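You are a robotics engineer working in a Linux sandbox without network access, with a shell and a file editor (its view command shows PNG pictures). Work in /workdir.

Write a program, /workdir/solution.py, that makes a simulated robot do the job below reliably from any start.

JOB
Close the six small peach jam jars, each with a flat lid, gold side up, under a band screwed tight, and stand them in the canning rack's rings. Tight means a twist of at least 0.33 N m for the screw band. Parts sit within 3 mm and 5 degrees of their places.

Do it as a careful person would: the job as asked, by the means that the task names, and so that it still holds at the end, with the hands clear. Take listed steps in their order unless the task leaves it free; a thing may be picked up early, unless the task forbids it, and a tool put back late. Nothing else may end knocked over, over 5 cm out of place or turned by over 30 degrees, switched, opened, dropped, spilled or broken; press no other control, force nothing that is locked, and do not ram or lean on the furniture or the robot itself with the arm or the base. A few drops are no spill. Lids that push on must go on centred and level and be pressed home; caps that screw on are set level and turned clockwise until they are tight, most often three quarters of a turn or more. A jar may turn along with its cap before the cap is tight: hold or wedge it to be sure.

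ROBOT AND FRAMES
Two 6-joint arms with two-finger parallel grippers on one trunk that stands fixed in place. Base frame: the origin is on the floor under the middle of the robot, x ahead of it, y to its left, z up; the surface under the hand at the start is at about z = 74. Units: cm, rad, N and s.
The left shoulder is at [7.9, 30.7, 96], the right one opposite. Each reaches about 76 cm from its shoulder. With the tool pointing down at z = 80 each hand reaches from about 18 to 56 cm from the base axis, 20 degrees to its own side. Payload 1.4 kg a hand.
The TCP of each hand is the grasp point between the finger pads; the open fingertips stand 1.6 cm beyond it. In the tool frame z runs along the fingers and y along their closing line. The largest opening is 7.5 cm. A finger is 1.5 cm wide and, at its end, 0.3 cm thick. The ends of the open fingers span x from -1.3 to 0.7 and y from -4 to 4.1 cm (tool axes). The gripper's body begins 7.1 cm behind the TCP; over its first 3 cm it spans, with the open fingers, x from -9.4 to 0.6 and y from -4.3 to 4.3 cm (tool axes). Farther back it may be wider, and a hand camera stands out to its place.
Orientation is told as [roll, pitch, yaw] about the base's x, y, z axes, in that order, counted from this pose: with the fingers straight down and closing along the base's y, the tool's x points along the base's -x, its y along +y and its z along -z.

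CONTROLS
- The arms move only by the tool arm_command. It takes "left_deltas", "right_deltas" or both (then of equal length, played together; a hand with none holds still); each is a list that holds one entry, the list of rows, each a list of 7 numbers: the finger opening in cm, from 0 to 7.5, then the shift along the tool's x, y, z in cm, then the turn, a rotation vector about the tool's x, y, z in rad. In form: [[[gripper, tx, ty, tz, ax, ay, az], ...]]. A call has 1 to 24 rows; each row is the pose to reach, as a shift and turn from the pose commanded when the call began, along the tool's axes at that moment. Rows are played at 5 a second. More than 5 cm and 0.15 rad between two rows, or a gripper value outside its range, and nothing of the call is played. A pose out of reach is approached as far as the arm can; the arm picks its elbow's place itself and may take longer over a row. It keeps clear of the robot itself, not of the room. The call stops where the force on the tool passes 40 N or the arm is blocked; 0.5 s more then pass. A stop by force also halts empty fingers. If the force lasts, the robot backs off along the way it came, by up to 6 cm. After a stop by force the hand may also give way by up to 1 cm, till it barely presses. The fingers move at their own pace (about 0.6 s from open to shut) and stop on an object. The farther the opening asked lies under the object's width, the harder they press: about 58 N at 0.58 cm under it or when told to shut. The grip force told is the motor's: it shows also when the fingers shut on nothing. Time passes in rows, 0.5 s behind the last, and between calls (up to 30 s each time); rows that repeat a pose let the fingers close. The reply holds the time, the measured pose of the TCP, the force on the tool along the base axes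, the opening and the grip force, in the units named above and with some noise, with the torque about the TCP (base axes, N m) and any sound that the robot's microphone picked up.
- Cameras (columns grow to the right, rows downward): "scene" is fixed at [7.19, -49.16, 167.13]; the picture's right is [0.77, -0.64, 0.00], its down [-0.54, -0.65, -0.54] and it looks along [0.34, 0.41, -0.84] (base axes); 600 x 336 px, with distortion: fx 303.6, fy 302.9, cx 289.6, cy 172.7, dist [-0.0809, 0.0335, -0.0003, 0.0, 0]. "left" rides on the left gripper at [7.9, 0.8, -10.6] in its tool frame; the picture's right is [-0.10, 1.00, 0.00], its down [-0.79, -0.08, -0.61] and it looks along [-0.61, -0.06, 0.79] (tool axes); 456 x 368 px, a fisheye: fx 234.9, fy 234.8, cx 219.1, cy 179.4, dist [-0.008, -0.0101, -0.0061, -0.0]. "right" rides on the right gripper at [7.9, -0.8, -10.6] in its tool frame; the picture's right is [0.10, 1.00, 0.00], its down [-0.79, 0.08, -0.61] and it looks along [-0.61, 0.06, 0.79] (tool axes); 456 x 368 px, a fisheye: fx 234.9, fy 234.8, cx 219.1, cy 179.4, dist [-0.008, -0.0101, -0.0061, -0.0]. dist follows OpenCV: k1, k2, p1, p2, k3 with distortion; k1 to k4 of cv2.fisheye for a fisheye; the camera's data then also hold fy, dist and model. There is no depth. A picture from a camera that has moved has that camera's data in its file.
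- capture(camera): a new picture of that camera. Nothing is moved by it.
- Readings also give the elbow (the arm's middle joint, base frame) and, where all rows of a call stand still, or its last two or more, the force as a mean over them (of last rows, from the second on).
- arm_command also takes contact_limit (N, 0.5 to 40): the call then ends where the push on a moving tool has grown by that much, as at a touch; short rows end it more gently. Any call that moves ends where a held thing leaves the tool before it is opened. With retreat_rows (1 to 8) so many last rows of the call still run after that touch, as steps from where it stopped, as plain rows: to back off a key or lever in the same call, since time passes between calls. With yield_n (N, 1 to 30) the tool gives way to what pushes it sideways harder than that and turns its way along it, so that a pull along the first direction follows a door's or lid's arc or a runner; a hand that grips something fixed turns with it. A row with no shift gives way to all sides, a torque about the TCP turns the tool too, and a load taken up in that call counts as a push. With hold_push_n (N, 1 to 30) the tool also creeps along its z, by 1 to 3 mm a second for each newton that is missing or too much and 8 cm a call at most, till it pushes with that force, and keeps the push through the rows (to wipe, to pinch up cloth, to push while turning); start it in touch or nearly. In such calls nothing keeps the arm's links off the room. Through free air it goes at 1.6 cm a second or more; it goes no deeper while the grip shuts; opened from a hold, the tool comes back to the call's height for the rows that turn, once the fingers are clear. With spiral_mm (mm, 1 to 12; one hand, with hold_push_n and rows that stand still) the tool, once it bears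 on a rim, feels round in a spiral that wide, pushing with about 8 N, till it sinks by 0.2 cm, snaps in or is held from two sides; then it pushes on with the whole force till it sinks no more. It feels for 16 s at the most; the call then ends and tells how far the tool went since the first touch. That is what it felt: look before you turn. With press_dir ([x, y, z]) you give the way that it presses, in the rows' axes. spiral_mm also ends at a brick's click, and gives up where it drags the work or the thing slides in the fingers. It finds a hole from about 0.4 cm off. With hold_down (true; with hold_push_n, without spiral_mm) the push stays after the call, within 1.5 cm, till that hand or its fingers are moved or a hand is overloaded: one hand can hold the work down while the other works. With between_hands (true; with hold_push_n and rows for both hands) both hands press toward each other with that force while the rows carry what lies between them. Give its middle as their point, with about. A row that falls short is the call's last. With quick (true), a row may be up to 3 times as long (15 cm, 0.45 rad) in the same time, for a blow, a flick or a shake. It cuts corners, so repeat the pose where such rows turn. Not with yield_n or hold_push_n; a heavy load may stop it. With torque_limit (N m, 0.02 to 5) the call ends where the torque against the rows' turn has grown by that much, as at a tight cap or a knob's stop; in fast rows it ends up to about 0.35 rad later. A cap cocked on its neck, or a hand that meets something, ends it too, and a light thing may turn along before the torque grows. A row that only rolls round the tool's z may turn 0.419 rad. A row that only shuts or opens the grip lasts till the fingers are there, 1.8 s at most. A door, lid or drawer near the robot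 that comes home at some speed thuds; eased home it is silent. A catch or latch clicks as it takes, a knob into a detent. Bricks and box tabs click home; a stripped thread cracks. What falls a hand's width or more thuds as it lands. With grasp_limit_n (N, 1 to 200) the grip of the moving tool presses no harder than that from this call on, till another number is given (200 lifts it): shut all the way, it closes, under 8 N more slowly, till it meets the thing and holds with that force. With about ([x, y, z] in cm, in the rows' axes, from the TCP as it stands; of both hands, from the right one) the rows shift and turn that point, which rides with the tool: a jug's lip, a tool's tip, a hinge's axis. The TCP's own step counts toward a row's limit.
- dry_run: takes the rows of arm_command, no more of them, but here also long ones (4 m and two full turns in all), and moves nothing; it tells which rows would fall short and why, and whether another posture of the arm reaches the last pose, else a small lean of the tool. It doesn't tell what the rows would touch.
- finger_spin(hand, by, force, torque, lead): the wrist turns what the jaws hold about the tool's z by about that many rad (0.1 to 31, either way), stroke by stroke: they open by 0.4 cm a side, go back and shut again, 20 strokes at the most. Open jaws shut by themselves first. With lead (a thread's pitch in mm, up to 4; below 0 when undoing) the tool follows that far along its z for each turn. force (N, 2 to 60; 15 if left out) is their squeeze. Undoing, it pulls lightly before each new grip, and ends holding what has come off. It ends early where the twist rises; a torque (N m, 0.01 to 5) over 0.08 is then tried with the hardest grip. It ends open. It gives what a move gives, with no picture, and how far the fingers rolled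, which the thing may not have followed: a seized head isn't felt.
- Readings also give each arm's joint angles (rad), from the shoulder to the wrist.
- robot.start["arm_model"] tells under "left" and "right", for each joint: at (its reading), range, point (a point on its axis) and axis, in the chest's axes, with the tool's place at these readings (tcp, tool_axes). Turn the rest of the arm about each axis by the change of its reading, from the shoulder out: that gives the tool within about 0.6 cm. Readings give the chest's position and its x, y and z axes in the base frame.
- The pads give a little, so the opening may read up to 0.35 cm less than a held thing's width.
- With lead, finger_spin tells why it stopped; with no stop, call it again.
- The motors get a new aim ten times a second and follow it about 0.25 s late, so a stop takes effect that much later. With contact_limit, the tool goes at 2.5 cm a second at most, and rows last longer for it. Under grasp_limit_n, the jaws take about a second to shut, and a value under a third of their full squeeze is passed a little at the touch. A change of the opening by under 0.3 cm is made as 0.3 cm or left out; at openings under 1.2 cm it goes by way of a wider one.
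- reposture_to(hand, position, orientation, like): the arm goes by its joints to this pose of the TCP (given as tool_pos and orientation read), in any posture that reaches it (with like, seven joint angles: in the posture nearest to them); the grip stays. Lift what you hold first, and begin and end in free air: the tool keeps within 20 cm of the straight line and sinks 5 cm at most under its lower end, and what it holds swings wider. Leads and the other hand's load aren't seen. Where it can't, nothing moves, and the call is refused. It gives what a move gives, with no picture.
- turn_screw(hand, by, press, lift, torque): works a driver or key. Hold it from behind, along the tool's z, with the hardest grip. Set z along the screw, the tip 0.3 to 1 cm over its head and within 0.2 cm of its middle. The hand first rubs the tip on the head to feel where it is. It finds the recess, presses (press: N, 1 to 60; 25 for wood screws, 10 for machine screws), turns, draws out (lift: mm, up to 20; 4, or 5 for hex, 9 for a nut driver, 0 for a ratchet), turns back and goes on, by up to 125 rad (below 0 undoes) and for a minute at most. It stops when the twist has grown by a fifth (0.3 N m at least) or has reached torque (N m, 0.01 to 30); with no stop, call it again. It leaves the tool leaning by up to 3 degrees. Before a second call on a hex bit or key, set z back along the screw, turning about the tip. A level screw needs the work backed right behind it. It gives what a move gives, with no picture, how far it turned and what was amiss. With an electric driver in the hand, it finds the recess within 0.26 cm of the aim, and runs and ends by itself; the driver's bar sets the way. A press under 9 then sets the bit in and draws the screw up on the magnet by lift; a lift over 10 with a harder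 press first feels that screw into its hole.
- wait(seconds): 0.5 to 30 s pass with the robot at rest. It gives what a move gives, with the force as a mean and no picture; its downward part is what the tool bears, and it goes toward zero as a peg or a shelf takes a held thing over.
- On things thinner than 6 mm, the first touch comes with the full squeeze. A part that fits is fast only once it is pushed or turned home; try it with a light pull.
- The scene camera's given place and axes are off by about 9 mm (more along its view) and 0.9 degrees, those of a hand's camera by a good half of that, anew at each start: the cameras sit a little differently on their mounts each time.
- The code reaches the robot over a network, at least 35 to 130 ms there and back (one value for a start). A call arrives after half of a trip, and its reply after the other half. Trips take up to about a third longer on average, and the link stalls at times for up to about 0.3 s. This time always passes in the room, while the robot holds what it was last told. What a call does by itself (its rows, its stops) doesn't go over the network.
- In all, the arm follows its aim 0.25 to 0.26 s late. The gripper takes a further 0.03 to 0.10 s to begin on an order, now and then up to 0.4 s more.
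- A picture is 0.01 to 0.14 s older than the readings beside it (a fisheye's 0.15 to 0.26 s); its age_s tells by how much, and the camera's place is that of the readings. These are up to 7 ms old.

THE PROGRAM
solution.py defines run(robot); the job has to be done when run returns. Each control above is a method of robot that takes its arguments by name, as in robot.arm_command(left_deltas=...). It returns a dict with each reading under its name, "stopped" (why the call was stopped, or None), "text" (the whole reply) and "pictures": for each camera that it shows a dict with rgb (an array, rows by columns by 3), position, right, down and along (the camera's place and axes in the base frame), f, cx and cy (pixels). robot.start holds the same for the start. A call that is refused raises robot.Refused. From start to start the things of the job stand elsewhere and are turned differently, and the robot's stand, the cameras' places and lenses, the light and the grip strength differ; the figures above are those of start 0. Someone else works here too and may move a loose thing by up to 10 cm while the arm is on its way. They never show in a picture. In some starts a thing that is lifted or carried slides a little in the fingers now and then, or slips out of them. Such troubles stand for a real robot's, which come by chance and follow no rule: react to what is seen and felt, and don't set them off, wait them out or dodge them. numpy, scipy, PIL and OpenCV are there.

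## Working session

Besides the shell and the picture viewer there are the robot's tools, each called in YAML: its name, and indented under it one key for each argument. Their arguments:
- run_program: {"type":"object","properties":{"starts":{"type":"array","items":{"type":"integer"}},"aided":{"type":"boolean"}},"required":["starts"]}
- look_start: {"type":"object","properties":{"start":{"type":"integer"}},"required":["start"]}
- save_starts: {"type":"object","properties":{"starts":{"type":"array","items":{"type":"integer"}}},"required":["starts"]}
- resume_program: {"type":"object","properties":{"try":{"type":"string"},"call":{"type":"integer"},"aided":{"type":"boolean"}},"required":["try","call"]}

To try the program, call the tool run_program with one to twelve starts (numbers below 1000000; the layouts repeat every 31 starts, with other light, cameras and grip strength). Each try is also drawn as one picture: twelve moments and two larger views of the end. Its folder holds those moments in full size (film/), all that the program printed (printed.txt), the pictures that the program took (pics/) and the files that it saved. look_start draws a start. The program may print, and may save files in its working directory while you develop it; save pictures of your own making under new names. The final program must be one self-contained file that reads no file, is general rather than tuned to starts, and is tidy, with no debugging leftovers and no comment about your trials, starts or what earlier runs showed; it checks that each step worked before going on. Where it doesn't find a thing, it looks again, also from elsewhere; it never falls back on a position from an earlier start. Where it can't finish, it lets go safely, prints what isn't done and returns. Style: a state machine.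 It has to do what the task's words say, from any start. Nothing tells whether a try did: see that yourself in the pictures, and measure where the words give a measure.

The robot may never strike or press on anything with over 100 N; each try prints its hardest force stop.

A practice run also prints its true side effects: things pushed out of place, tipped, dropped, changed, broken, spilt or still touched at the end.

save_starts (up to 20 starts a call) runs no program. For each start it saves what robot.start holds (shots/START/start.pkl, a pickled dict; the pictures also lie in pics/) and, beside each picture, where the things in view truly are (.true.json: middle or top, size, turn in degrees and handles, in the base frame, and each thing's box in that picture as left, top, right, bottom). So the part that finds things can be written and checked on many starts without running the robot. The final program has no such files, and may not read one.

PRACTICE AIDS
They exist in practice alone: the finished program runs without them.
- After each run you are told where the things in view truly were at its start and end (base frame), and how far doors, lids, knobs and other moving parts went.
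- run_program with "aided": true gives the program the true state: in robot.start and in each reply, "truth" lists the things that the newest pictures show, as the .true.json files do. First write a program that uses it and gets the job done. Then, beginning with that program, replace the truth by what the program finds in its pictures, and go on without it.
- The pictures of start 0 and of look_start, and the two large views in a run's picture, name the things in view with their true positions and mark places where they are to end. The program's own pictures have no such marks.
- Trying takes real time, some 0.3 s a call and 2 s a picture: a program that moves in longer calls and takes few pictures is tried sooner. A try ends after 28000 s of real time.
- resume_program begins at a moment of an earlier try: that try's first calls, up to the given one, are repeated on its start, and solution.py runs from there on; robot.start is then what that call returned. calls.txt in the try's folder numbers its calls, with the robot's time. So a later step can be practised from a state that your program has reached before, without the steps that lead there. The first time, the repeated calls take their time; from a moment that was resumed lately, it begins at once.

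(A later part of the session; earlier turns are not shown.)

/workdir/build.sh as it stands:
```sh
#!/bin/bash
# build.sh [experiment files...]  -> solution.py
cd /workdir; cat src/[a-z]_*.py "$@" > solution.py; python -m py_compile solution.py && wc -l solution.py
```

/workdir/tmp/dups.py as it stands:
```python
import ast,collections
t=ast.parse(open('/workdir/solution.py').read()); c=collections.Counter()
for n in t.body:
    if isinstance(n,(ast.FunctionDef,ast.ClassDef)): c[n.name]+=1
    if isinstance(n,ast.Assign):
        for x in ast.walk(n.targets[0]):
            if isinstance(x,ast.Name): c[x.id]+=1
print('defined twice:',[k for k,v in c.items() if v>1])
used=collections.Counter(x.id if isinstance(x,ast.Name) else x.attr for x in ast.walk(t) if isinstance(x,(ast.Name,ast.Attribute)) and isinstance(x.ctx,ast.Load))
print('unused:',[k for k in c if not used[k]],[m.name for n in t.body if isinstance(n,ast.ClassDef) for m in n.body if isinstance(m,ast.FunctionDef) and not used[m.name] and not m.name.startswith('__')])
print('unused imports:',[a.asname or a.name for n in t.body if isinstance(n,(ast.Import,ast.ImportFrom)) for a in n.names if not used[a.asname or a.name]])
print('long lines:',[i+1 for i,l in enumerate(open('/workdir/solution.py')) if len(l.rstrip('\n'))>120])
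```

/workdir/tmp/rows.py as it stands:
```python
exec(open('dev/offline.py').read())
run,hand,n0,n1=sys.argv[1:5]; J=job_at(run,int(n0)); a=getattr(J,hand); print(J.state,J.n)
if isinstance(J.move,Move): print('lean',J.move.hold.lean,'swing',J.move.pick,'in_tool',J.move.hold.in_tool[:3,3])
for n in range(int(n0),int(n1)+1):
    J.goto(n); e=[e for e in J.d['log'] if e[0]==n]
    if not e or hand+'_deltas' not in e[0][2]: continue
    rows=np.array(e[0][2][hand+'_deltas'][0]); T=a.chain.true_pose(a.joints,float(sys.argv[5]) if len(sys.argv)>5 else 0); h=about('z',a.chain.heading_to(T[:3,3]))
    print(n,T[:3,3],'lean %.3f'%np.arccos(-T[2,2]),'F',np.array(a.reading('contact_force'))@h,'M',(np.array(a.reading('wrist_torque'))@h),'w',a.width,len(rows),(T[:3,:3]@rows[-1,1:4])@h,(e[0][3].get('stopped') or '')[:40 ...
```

```bash
cd /workdir && cat src/c_arm.py | sed -n 60,295p; python tmp/rows.py 059_start16 right 405 428 | cut -c1-170
```

```text
    @property
    def width(self):
        return self.reading("finger_gap")

    @property
    def force(self):
        """What the hand feels beside its load."""
        return self.reading("contact_force") + self.load * Z

    @property
    def touches(self):
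        return self.force[2] > 5.5 or np.linalg.norm(self.force) > 12.0

    @property
    def held_pose(self):
        return self.pose @ self.hold.in_tool

    @property
    def unburdened(self):
        """Whether a lifted jar still stands on something, as its missing weight tells."""
        return self.load > 0 and self.force[2] > 2.4 and self.held_pose[2, 3] < TABLE + 5.5

    def can_halt(self, poses, hold):
        """Whether the arm can stand still with this load: the robot takes too long a lag for a blockage."""
        return self.chain.give(poses, hold.thing.kind.weight) < 4.0

    def look(self):
        time.sleep(0.5)                 # pictures are older than the readings, so the arm must have come to rest
        picture = Picture(self.link.call("capture", camera=self.name)["pictures"][self.name], hidden=self.hidden)
        picture.joints = self.chain.read_joints(picture.read_pose @ inverse(self.read_mount))
        picture.tool = self.chain.true_pose(picture.joints, self.load)
        picture.pose = picture.tool @ self.mount
        return picture

    def sweep(self, A, B, speed):
        """Rows from A to B on which all joints move evenly."""
        chain = self.chain
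        a, b = chain.read_joints(inverse(chain.base) @ np.array([A, B]))
        return paced(lambda share: chain.base @ chain.read_pose(a + np.outer(share, b - a)), speed)

    def play(self, poses, push=None, twist=0.0, load=None, **limit):
        """Follow the poses row by row; tells whether the given limit ended the move.

        The soft joints are aimed beyond the poses, so that they bear the load (N) and the fingertips press
        straight down with push (N, one number or one for each pose) and twist clockwise (N m)."""
        chain, poses = self.chain, np.array(poses)
        if not chain.reaches(poses, margin=-0.1, bend=0.02).all():
            raise Setback(f"a pose is out of the {self.name} arm's reach")
        origin = chain.aim(self.joints, -self.load) if self.aim is None else self.aim
        loads = np.interp(np.arange(len(poses)), [-1, min(3, len(poses) - 1)],
                          [self.load, self.load if load is None else load])
        aims = chain.aim(chain.true_joints(poses, loads), (0.0 if push is None else push) - loads, twist)
        aims = np.array([origin, *aims])
        counts = np.ceil(strides(aims, 4.5, 0.14))
        aims = np.vstack([between(A, B, np.arange(1, n + 1) / n) for A, B, n in zip(aims, aims[1:], counts)])
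        self.aim, self.load = None, loads[-1]
        for first in range(0, len(aims), 24):
            part = aims[first:first + 24]
            steps = inverse(origin) @ part
            if self.rows(np.c_[steps[:, :3, 3], rotvec(steps[:, :3, :3])], **limit):
                return True
            if push is not None and "out of reach" in self.link.reply["text"]:
                raise Setback(f"the {self.name} arm cannot press there")
            origin = part[-1]
        if np.linalg.norm((self.pose - poses[-1])[:3, 3]) > (4.0 if "out of reach" in self.link.reply["text"] else 7.0):
            raise Setback(f"the {self.name} arm has fallen short")
        self.aim = None if push is None else origin
        return False

    def rows(self, rows, **options):
        rows = [[float(v) for v in (self.opening, *row)] for row in rows]
        reply = self.link.call("arm_command", **{f"{self.name}_deltas": [rows]}, **options)
        stopped = reply["stopped"]
        if stopped and not ("torque_limit" in options and "torque" in stopped):
            raise Setback(stopped)
        return bool(stopped)

    def move(self, goal, speed=1.0, **options):
        """Go straight to the goal and come to rest there."""
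        self.play([*line(self.pose, goal, speed), goal, goal], **options)

    def rise(self, height):
        """Go up, and in toward the shoulder as far as a stretched arm needs to."""
        heading = about("z", self.chain.heading_to(self.pose[:3, 3]))[:, 0]
        goals = shifted(self.pose, height * Z - np.outer([0.0, 0.7, 1.4, 2.1], heading))
        goal = next(iter(goals[self.chain.bend(goals) > 0.45]), goals[-1])
        for _ in range(3):
            self.move(goal)
            if self.pose[2, 3] > goal[2, 3] - 1.0:
                break

    def is_at(self, goal, within):
        """Whether the hand, or the foot of what it holds, is this near the goal: forward, sideways and up."""
        point = np.zeros(3) if self.hold is None else self.hold.in_tool[:3, 3]
        error = np.array([np.cross(goal[:3, 1], Z), goal[:3, 1], Z]) @ apply(goal - self.pose, point)
        return np.all(np.abs(error) < within) and np.linalg.norm(rotvec(goal[:3, :3] @ self.pose[:3, :3].T)) < 0.015

    def settle(self, goal, within, tries=4):
        """Creep to the goal until the hand is there, or touches something."""
        for _ in range(tries):
            if self.is_at(goal, within) or self.touches:
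                break
            self.move(goal)

    def descend(self, goal, step):
        """Go straight down in short steps, each mending the last one's drift; tells whether the way was free."""
        height = self.pose[2, 3] - goal[2, 3]
        for rest in np.linspace(height, 0, max(int(np.ceil(height / step)), 1) + 1)[1:]:
            self.move(raised(goal, rest), 0.6)
            if self.touches:
                return False
        return True

    def relax(self):
        """Stop pressing."""
        if self.aim is not None:
            self.play([self.pose] * 2, push=0.0)
            self.aim = None
        for _ in range(5):
            if self.force[2] > 5.5:
                self.rise(0.5)

    def grip(self, opening, force=200):
        self.opening = opening
        self.rows(np.zeros((2, 6)), grasp_limit_n=force)

    # ---- calibration on the rack's grid of holes

    def note_rack(self, picture):
        """Keep what a picture tells of the camera's pose over the rack's grid."""
        self.greys.append(picture.bright)
        found = find_holes(picture)
        if found is None:
            return None
        pixels, cells, turn = found
        holes = np.c_[cells * HOLE_PITCH, np.zeros(len(cells))]
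        R = rot([0, 0, turn])
        guess = inverse(frame(R, np.mean(picture.on_plane(pixels, PLATE) - holes @ R.T, axis=0))) @ picture.pose

        def moved(x):
            return guess @ frame(rot(x[3:]), x[:3])

        fit = least_squares(lambda x: (picture.image_of(apply(inverse(moved(x)), holes)) - pixels).ravel(),
                            np.zeros(6), loss="soft_l1", f_scale=0.3)
        if np.median(np.abs(fit.fun)) > 0.25:
            return None
        camera = moved(fit.x)
        self.rack_views.append((picture.joints, camera, holes))
        return apply(picture.pose @ inverse(camera), holes)

    def calibrate(self, picture):
        """Fit the joints' offsets, the base and the camera's mount; returns the rack's pose, or None."""
        grey = np.percentile(self.greys, 70, axis=0)
        tips = find_fingertips(grey, picture.image_of(apply(inverse(self.read_mount), FINGERTIPS)))
        chain, views = self.chain, self.rack_views
        joints, cameras = (np.array([view[k] for view in views]) for k in (0, 1))
        prior = np.r_[np.radians([0.3, 0.4, 2.5, 2.0, 2.5]), [0.5] * 3, [0.007] * 3, 0.6, 0.004, 0.008, 9, 9, 1]
        first = chain.true_pose(views[0][0]) @ self.mount @ inverse(views[0][1])
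        first = frame(rot([0, 0, rotvec(first[:3, :3])[2]]), [*first[:2, 3], PLATE])

        def adopt(x):
            chain.offsets = np.r_[0.0, x[:5]]
            self.mount = frame(rot(x[8:11]) @ self.read_mount[:3, :3], self.read_mount[:3, 3] + x[5:8])
            R = rot([x[12], x[13] + BASE_PITCH, 0])
            chain.base = frame(R, chain.shoulder - R @ chain.shoulder + x[11] * Z)
            return frame(rot([0, 0, x[16]]) @ first[:3, :3], first[:3, 3] + [x[14], x[15], 0])

        def align(grid):
            """For each view, the whole steps and quarter turns that lay its holes on the common grid."""
            seen = inverse(grid) @ chain.true_pose(joints) @ self.mount @ inverse(cameras)
            R = about("z", np.round(rotvec(seen[:, :3, :3])[:, 2] / (np.pi / 2)) * np.pi / 2)
            steps = [apply(T - frame(turn, np.zeros(3)), view[2]).mean(axis=0) for T, turn, view in zip(seen, R, views)]
            phases = 2 * np.pi * np.array(steps) / HOLE_PITCH
            whole = np.round((phases - np.angle(np.exp(1j * phases).mean(axis=0))) / (2 * np.pi))
            return frame(R, whole * [HOLE_PITCH, HOLE_PITCH, 0])

        def errors(x, shifts, trust):
            grid = adopt(x)
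            E = inverse(chain.true_pose(joints)) @ grid @ shifts @ cameras @ inverse(self.mount)
            misses = np.c_[trust * E[:, :3, 3] / 0.06, rotvec(E[:, :3, :3]) / 0.002].ravel()
            fingers = (picture.image_of(apply(inverse(self.mount), FINGERTIPS)) - tips).ravel() / 0.25
            return np.concatenate([misses, fingers, x / prior])

        x = np.zeros(len(prior))
        for trust in (0.0, 0.3, 1.0):
            shifts = align(adopt(x))
            fit = least_squares(errors, x, args=(shifts, trust), loss="soft_l1", f_scale=2, x_scale=prior, max_nfev=80)
            x = fit.x
        self.misfit = float(np.sqrt(np.mean(fit.fun[:-len(prior)] ** 2)))
        self.hidden = gripper_mask(grey, tips)
        grid = adopt(x)
        rack = rack_in_grid(np.vstack([apply(shift, view[2]) for view, shift in zip(views, shifts)]))
        return None if rack is None or self.misfit > 2.5 else grid @ rack


def gripper_mask(grey, tips):
    """The pixels that the open hand hides, from a blend of its pictures in which only the hand stays dark."""
    u, v = np.round(tips.mean(axis=0)).astype(int)
    level = (np.median(grey[v + 130:v + 170, u - 40:u + 40]) + np.median(grey[v - 60:v + 40, u - 30:u + 30])) / 2
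    dark = grey < level
    dark[:int(tips[:, 1].min()) - 4] = False
    dark[v + 135:] = True
    _, labels = cv2.connectedComponents(dark.astype(np.uint8))
    return cv2.dilate((labels == labels[-1, u]).astype(np.uint8), np.ones((5, 5), np.uint8)) > 0


def rack_in_grid(holes):
    """The rack's pose in a grid of which these holes were seen, or None if they leave it open."""
    cells = np.round(holes[:, :2] / HOLE_PITCH).astype(int)
    options = []
    for size, turn in ((HOLE_COUNT, 0.0), (HOLE_COUNT[::-1], np.pi / 2)):
        middle = np.median(cells, axis=0).astype(int) - size // 2
        for step in np.ndindex(13, 13):
            low = middle + np.array(step) - 6
            inside = np.all((cells >= low) & (cells < low + size), axis=1).sum()
            options.append((inside, *(low + (size - 1) / 2) * HOLE_PITCH, turn))
    (count, x, y, turn), (second, *_) = sorted(options, reverse=True)[:2]
    return frame(rot([0, 0, turn]), [x, y, 0]) if count >= second + 3 and count > 0.9 * len(cells) else None


class Link:
    """The robot, with its newest readings."""

    def __init__(self, robot):
        self.robot, self.reply = robot, dict(robot.start)

    def call(self, control, **arguments):
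        try:
            reply = getattr(self.robot, control)(**arguments)
        except self.robot.Refused as refusal:
            raise Setback(f"{control} was refused: {refusal}") from None
        self.reply.update(reply)
        return reply


centre_in_ring 394
lean 0.45 swing 0.0 in_tool [3.43 0.   8.47]
405 [48.58 -4.91 83.64] lean 0.449 F [0.05 0.67 0.3 ] M [ 0.08 -0.04  0.01] w 7.1 2 [0. 0. 0.]  bend 1.26
406 [48.85 -4.8  84.32] lean 0.460 F [ 0.79 -0.23 -4.6 ] M [ 0.04  0.   -0.02] w 7.1 7 [ 1.82 -0.05  2.75]  bend 1.25
407 [48.8  -4.78 84.41] lean 0.459 F [ 0.79 -0.23 -4.2 ] M [ 0.    0.   -0.03] w 7.1 4 [-0.13  0.1   0.  ]  bend 1.25
408 [48.58 -4.84 84.46] lean 0.452 F [ 0.77  0.13 -4.9 ] M [ 0.01 -0.01  0.03] w 7.1 4 [-0.1   0.07 -0.09]  bend 1.25
409 [48.78 -4.75 84.63] lean 0.457 F [-1.06  0.16 -5.2 ] M [-0.02  0.04  0.01] w 7.1 4 [ 0.13 -0.01 -0.13]  bend 1.24
410 [48.74 -4.74 84.52] lean 0.459 F [ 0.19 -0.46 -4.  ] M [ 0.01  0.01 -0.02] w 7.1 4 [-0.11  0.03 -0.31]  bend 1.25
411 [48.64 -4.74 84.46] lean 0.455 F [-0.29  0.29 -4.3 ] M [-0.02  0.02  0.  ] w 7.1 4 [-0.08  0.   -0.2 ]  bend 1.25
412 [48.76 -4.71 84.31] lean 0.459 F [-0.44 -0.55 -3.9 ] M [-0.01 -0.   -0.02] w 7.1 4 [ 0.01 -0.06 -0.25]  bend 1.25
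413 [48.6  -4.88 83.77] lean 0.446 F [ 0.27  0.07 -4.1 ] M [-0.01 -0.   -0.01] w 7.1 4 [-0.13 -0.01 -0.35]  bend 1.25
414 [48.8  -4.75 83.75] lean 0.457 F [ 1.14 -1.02 -3.4 ] M [-0.    0.01 -0.01] w 7.1 4 [ 0.16  0.04 -0.02]  bend 1.25
415 [48.72 -4.78 83.58] lean 0.452 F [-0.06 -0.89  1.2 ] M [0.09 0.07 0.  ] w 7.1 6 [-1.95  0.12 -2.08]  bend 1.25
416 [48.49 -4.94 83.87] lean 0.436 F [-0.82 -0.8  -4.8 ] M [ 0.02 -0.02  0.01] w 7.1 4 [ 1.66 -0.11  3.07]  bend 1.24
417 [48.7  -4.7  84.43] lean 0.454 F [ 0.42 -1.06 -4.5 ] M [0.01 0.02 0.01] w 7.1 4 [0.29 0.   0.51]  bend 1.24
418 [48.73 -4.82 84.22] lean 0.457 F [ 0.82  0.21 -4.2 ] M [0.03 0.04 0.01] w 7.1 4 [-0.12 -0.07 -0.36]  bend 1.25
419 [48.71 -4.75 83.99] lean 0.462 F [-0.24 -0.21 -4.8 ] M [0.   0.   0.03] w 7.1 4 [-0.09  0.06 -0.5 ]  bend 1.26
420 [48.3  -4.83 83.61] lean 0.447 F [-0.09  0.05 -1.4 ] M [ 0.05 -0.04  0.  ] w 7.1 6 [-1.98  0.11 -2.07]  bend 1.27
421 [48.81 -4.79 84.51] lean 0.458 F [ 0.   -0.58 -4.6 ] M [0.05 0.04 0.  ] w 7.1 6 [ 2.07 -0.4   3.08]  bend 1.24
422 [48.91 -4.81 84.65] lean 0.458 F [-0.6  -0.23 -3.9 ] M [0.03 0.04 0.  ] w 7.1 4 [-0.03 -0.02 -0.19]  bend 1.23
423 [49.04 -4.71 84.67] lean 0.462 F [ 0.51  0.28 -4.2 ] M [-0.01  0.03  0.01] w 7.1 4 [-0.12  0.06 -0.33]  bend 1.23
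424 [48.78 -4.87 84.3 ] lean 0.450 F [-0.63 -0.09 -4.4 ] M [0.04 0.01 0.04] w 7.1 4 [-0.3   0.04 -0.35]  bend 1.24
425 [48.77 -4.83 84.08] lean 0.457 F [-1.1  0.3 -3.6] M [-0.01  0.02  0.02] w 7.1 4 [ 0.05  0.04 -0.28]  bend 1.25
426 [48.74 -4.86 83.78] lean 0.452 F [-0.96  0.33 -4.  ] M [ 0.01  0.03 -0.01] w 7.1 4 [ 0.01 -0.   -0.37]  bend 1.25
427 [48.67 -4.87 83.63] lean 0.448 F [ 1.48 -0.06  2.1 ] M [0.15 0.04 0.03] w 7.08 6 [-1.93  0.11 -2.07]  bend 1.25
```

```bash
cd /workdir && ./build.sh && cat src/a_geometry.py && sed -n 1,60p src/c_arm.py && python tmp/dups.py && grep -n "open(\|pickle\|truth\|json\|print(" solution.py
```

```text
2532 solution.py
"""Close six jam jars with lids and screw bands, and stand them in the canning rack.

Each arm first calibrates itself on the rack's grid of holes. The hand cameras then find the things. One jar after
the other is brought near the right arm, gets its lid and its band, is screwed tight in the air between both hands,
and is stood in a ring. Every step is checked; after a setback the hands put down what they hold and look anew.
The state machine is the class Job at the end of this file.
"""
import time
from contextlib import contextmanager, suppress
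from dataclasses import dataclass
from itertools import product

import cv2
import numpy as np
from scipy.ndimage import gaussian_filter, gaussian_filter1d, grey_erosion
from scipy.optimize import least_squares
from scipy.spatial import cKDTree
from scipy.spatial.transform import Rotation

# ---------------------------------------------------------------- geometry (cm, rad; poses come singly or stacked)

Z = np.array([0.0, 0.0, 1.0])
CROSS = np.array([np.cross(np.eye(3), axis) for axis in np.eye(3)])
TOOL_DOWN = np.diag([-1.0, 1.0, -1.0])


def rot(vector):
    return cv2.Rodrigues(np.asarray(vector, float))[0]


def rotvec(R):
    return Rotation.from_matrix(R).as_rotvec()


def about(axis, angle):
    """The rotation about the x, y or z axis."""
    K, angle = CROSS["xyz".index(axis)], np.asarray(angle, float)[..., None, None]
    return np.eye(3) + np.sin(angle) * K + (1 - np.cos(angle)) * (K @ K)


def frame(R, p):
    T = np.zeros(max(R.shape[:-2], np.shape(p)[:-1], key=len) + (4, 4))
    T[..., :3, :3], T[..., :3, 3], T[..., 3, 3] = R, p, 1.0
    return T


def inverse(T):
    return np.linalg.inv(T)


def apply(T, points):
    points = np.asarray(points, float)
    shift = T[..., None, :3, 3] if points.ndim > 1 else T[..., :3, 3]
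    return points @ T[..., :3, :3].swapaxes(-1, -2) + shift


def shifted(T, shift):
    return frame(T[..., :3, :3], T[..., :3, 3] + shift)


def raised(T, height):
    return shifted(T, np.multiply.outer(height, Z))


def upright(place):
    return frame(np.eye(3), place)


def turned(T, R):
    """T turned where it is."""
    return frame(R @ T[:3, :3], T[:3, 3])


def tool_axes(heading, lean=0.0, spin=0.0):
    """The tool pointing down, leant forward towards heading and spun clockwise about its own axis."""
    return about("z", heading) @ about("y", -lean) @ TOOL_DOWN @ about("z", spin)


def between(A, B, share):
    turn = Rotation.from_rotvec(np.multiply.outer(share, rotvec(B[:3, :3] @ A[:3, :3].T)))
    return frame(turn.as_matrix() @ A[:3, :3], A[:3, 3] + np.multiply.outer(share, (B - A)[:3, 3]))


def gap(a, b):
    """The distance of two places seen from above."""
    step = np.subtract(a, b)
    return np.hypot(step[..., 0], step[..., 1])


def ramp(values, low, high):
    return np.clip((values - low) / (high - low), 0, 1)


def circle(radius, z, count=72):
    a = np.arange(count) * 2 * np.pi / count
    return np.c_[radius * np.cos(a), radius * np.sin(a), np.full(count, z)]


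# ---------------------------------------------------------------- kinematics

JOINTS = [0, 1, 3, 4, 5, 6]
SAG = np.radians([0.0, 0.035, 0.03, 0.3, 0.0, 0.0])             # give of the links, per N m
STIFFNESS = np.array([80.0, 80.0, 80.0, 10.0, 10.0, 10.0])      # of the motors, N m per rad
PINCH = np.array([-0.3, 0.0, 1.2])                              # between the fingertips, in the tool's frame
WEIGHTS = np.array([11.0, 9.0, 4.0, 7.0])                       # N, at the elbow, the wrist, its centre and the hand
BORNE = np.array([[0] * 4, [1] * 4, [0, 1, 1, 1], [0, 0, 1, 1], [0] * 4, [0] * 4])     # by which joints


class Chain:
    """One arm's kinematics: a turn about the vertical, three pitches in that plane, and the wrist's yaw and roll.

    The joints' angles are those of the motors; offsets, sag and base tell how the arm truly stands."""

    def __init__(self, model, chest):
        points = apply(chest, np.array(model["point"])[JOINTS])
        axes = np.array(model["axis"])[JOINTS] @ chest[:3, :3].T
        U, _, V = np.linalg.svd(np.array(model["tool_axes"]).T)
        tool = chest @ frame(U @ V, model["tcp"])
        centre = points[5] + axes[5] * ((points[4] - points[5]) @ axes[5])
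        self.shoulder, self.centre = points[0], apply(inverse(tool), centre)
        flat = self.in_plane(np.vstack([points[1:4], centre]))
        upper, fore, wrist = np.diff(flat)
        self.root = flat[0]
        self.lengths = np.array([abs(upper), abs(fore), wrist * np.exp(1j * self.wrist_angles(tool)[2])])
        q = self.read_joints(tool)
        signs = np.sign(np.sum(self.links(q)[1] * axes, axis=1))
        spans = np.array(model["range"])[JOINTS] - np.array(model["at"])[JOINTS, None]
        self.low, self.high = q + np.sort(signs[:, None] * spans).T
        self.offsets, self.base = np.zeros(6), np.eye(4)

    def heading_to(self, place):
        return np.arctan2(place[..., 1] - self.shoulder[1], place[..., 0] - self.shoulder[0])

    def distance_to(self, place):
        return gap(place, self.shoulder)

    def in_plane(self, place):
        """A place in the arm's upright plane, as a complex number."""
        return self.distance_to(place) + 1j * (place[..., 2] - self.shoulder[2])

    def wrist_angles(self, T):
        """For a pose of the tool: the wrist's centre in the arm's plane, its heading, and the pitch, yaw and roll."""
        centre = apply(T, self.centre)
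        heading = self.heading_to(centre)
        M = about("z", -heading) @ T[..., :3, :3] @ TOOL_DOWN
        return (self.in_plane(centre), heading, np.arctan2(M[..., 0, 2], M[..., 2, 2]),
                -np.arcsin(np.clip(M[..., 1, 2], -1, 1)), np.arctan2(M[..., 1, 0], M[..., 1, 1]))

    def read_joints(self, T):
        """The angles at which the tool reads this pose; the elbow is straight where it is too far."""
        centre, heading, pitch, yaw, roll = self.wrist_angles(T)
        upper, fore, wrist = self.lengths
        span = centre - wrist * np.exp(-1j * pitch) - self.root
        elbow = np.arccos(np.clip(((abs(span) ** 2 - upper ** 2 - fore ** 2) / (2 * upper * fore)).real, -1, 1))
        shoulder = np.angle((upper + fore * np.exp(-1j * elbow)) / span)
        return np.stack([heading, shoulder, elbow, pitch - shoulder - elbow, yaw, roll], axis=-1)

    def links(self, q):
        """The tool's pose as it reads at these angles, and each joint's axis and place."""
        pitches = np.cumsum(q[..., 1:4], axis=-1)
        flat = self.root + np.cumsum(self.lengths * np.exp(-1j * pitches), axis=-1)
        flat = np.concatenate([np.broadcast_to([0, self.root], flat[..., :2].shape), flat, flat[..., 2:]], axis=-1)
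        plane = about("z", q[..., 0])
        points = self.shoulder + flat.real[..., None] * plane[..., None, :, 0] + flat.imag[..., None] * Z
        yawed = plane @ about("y", pitches[..., 2]) @ about("x", q[..., 4])
        R = yawed @ about("z", q[..., 5]) @ TOOL_DOWN
        axes = np.stack([plane[..., 2], *[plane[..., 1]] * 3, yawed[..., 0], yawed[..., 2]], axis=-2)
        return frame(R, points[..., 5, :] - R @ self.centre), axes, points

    def read_pose(self, q):
        return self.links(q)[0]

    def levers(self, q):
        """The torques on the joints (N m): of the arm's weight, of a newton on the fingertips, and of a twist."""
        T, axes, points = self.links(q)
        masses = np.concatenate([points[..., 2:5, :], apply(T, [[-4.0, 0.0, -10.0], PINCH])], axis=-2)
        arms = (masses[..., None, :, :] - points[..., None, :]) / 100
        lever = axes[..., 1, None] * arms[..., 0] - axes[..., 0, None] * arms[..., 1]
        return (lever[..., :4] * BORNE) @ WEIGHTS, lever[..., 4], -axes[..., 2]

    def sag(self, q, load):
        own, tip, _ = self.levers(q)
        return SAG * (own + np.asarray(load)[..., None] * tip)

    def aim(self, q, push, twist=0.0):
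        """The pose to command for the fingertips to stay at q, pressing down (N) and twisting clockwise (N m)."""
        _, tip, turn = self.levers(q)
        return self.read_pose(q + (np.asarray(push)[..., None] * tip + twist * turn) / STIFFNESS)

    def true_pose(self, q, load=0.0):
        return self.base @ self.read_pose(q + self.offsets + self.sag(q, load))

    def true_joints(self, T, load=0.0):
        q = self.read_joints(inverse(self.base) @ T) - self.offsets
        return q - self.sag(q - self.sag(q, load), load)

    def give(self, T, load):
        """How far the soft joints let the hand sink under a load at this pose."""
        q = self.read_joints(inverse(self.base) @ T)
        return np.linalg.norm((self.aim(q, -load) - self.read_pose(q))[..., :3, 3], axis=-1)

    def bend(self, T):
        return self.read_joints(inverse(self.base) @ T)[..., 2]

    def reaches(self, T, margin=0.07, bend=0.25):
        """Whether the arm gets to a pose, clear of its joints' ends and with its elbow this bent."""
        q = self.read_joints(inverse(self.base) @ T)
        slack = np.minimum(q - self.offsets - self.low, self.high - q + self.offsets).min(axis=-1)
        return (slack > margin) & (q[..., 2] + np.minimum(-self.offsets[2], 0) > bend)


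# ---------------------------------------------------------------- one arm

OPEN = 7.5
BASE_PITCH = -0.015      # the arms' feet usually stand tilted back by this much
FINGERTIPS = np.array([[0.63, -3.86, 1.12], [0.63, 3.86, 1.12]])    # their corners seen by the camera


class Setback(Exception):
    """A step did not work; the state machine looks again and decides anew."""


def strides(poses, speed, turn):
    """How many rows it takes from each pose to the next, at up to speed cm and turn rad a row."""
    steps = np.diff(poses, axis=0)
    return np.maximum(np.linalg.norm(steps[:, :3, 3], axis=1) / speed,
                      np.linalg.norm(steps[:, :3, :3], axis=(1, 2)) / np.sqrt(2) / turn) + 1e-6


def paced(way, speed):
    """Rows along a way (the pose for each share of it) that start and end gently, at up to speed cm a row."""
    cruise = int(np.ceil(6 * strides(way(np.linspace(0, 1, 7)), speed, 0.125).max()))
    paces = np.array([0.3, 0.7] + [1.0] * (cruise - 2) + [0.7, 0.3] if cruise > 1 else [0.6, 0.4])
    return way(np.cumsum(paces) / paces.sum())


def line(A, B, speed):
    return paced(lambda share: between(A, B, share), speed)


class Arm:
    """An arm with its camera. Poses are true ones, as far as the calibration knows them."""

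    def __init__(self, link, name):
        self.link, self.name = link, name
        start = link.reply
        self.chain = Chain(start["arm_model"][name], frame(np.array(start["chest axes"]).T, start["chest position"]))
        self.mount = self.read_mount = inverse(self.read_pose) @ Picture(start["pictures"][name]).read_pose
        self.hidden = None              # the pixels that the hand itself covers
        self.opening = OPEN
        self.load = 0.0                 # N, the weight that the hand bears
        self.aim = None                 # the commanded pose, while the hand presses
        self.hold = None
        self.rack_views, self.greys = [], []

    def reading(self, what):
        return self.link.reply[f"{self.name}_{what}"]

    @property
    def read_pose(self):
        R = Rotation.from_euler("xyz", self.reading("orientation")).as_matrix()
        return frame(R @ TOOL_DOWN, self.reading("tool_pos"))

    @property
    def joints(self):
        return self.chain.read_joints(self.read_pose)

    @property
    def pose(self):
        return self.chain.true_pose(self.joints, self.load)

defined twice: []
unused: [] []
unused imports: []
long lines: []
2281:                print(f"{state.__name__}: {setback}")
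2517:        print("All six jars are closed tight and stand in the rack.")
2526:        print(f"Not done: {COUNT - sum(jar.kind is CLOSED_JAR for jar in jars)} of the jars are not closed tight, "
```

```bash
cd /workdir && python tmp/fake.py 7 18 2>&1 | cut -c1-100 | sort | uniq -c | head; cat tmp/endoff.py
```

```text
      1                            ~~~~^^^^^^^^
      1         ~~~~~~^^^
      1     J,_=job_of(s); link=J.left.link; N=[0]; g=globals()
      1     for s in sys.argv[1:]: fake(int(s))
      1   File "/workdir/tmp/fake.py", line 26, in <module>
      1   File "/workdir/tmp/fake.py", line 4, in fake
      1   File "<string>", line 6, in job_of
      1 KeyError: 7
      1 Traceback (most recent call last):
# endoff.py: lines "start: rack x y yaw | x y, x y, ..." on stdin -> offsets from the rings
import sys,numpy as np
np.set_printoptions(precision=2,suppress=True,linewidth=200); A=[]
for l in sys.stdin:
    if not l.strip(): continue
    s,r=l.split(':'); r,j=r.split('|'); x,y,a=map(float,r.split()); J=np.array([list(map(float,p.split())) for p in j.split(',')])
    R=np.array([[u,v] for u in(-9.65,0,9.65) for v in(-4.8,4.8)]); best=[]
    for d in np.linspace(-.5,.5,11):
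        c,sn=np.cos(np.radians(a+d)),np.sin(np.radians(a+d)); P=R@np.array([[c,sn],[-sn,c]])+[x,y]
        D=J[:,None]-P; k=np.linalg.norm(D,axis=2).argmin(1); best.append(D[np.arange(len(J)),k])
    best=np.array(best); n=np.linalg.norm(best,axis=2); i=(n**2).sum(1).argmin()
    print(s,len(J),'nominal',np.sort(n[5])[::-1],'best-yaw max %.2f'%n[i].max(),'worst-yaw max %.2f'%n.max()); A+=list(best[5])
A=np.array(A); print('mean',A.mean(0),'std',A.std(0),'n',len(A),'>.2:',(np.linalg.norm(A,axis=1)>.2).sum(),'>.25:',(np.linalg.norm(A,axis=1)>.25).sum())
```

```bash
cd /workdir && python tmp/fake.py 2 2>&1 | cut -c1-100 | sort | uniq -c | head -4; ./build.sh && cp solution.py bak/solution_060.py && tar czf bak/$(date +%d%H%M).tgz src dev tmp/*.py; md5sum solution.py
```

```text
      1 2 calls 968 9s
      1 All six jars are closed tight and stand in the rack.
2532 solution.py
9175be94b156f04130152aadd604f368  solution.py
```

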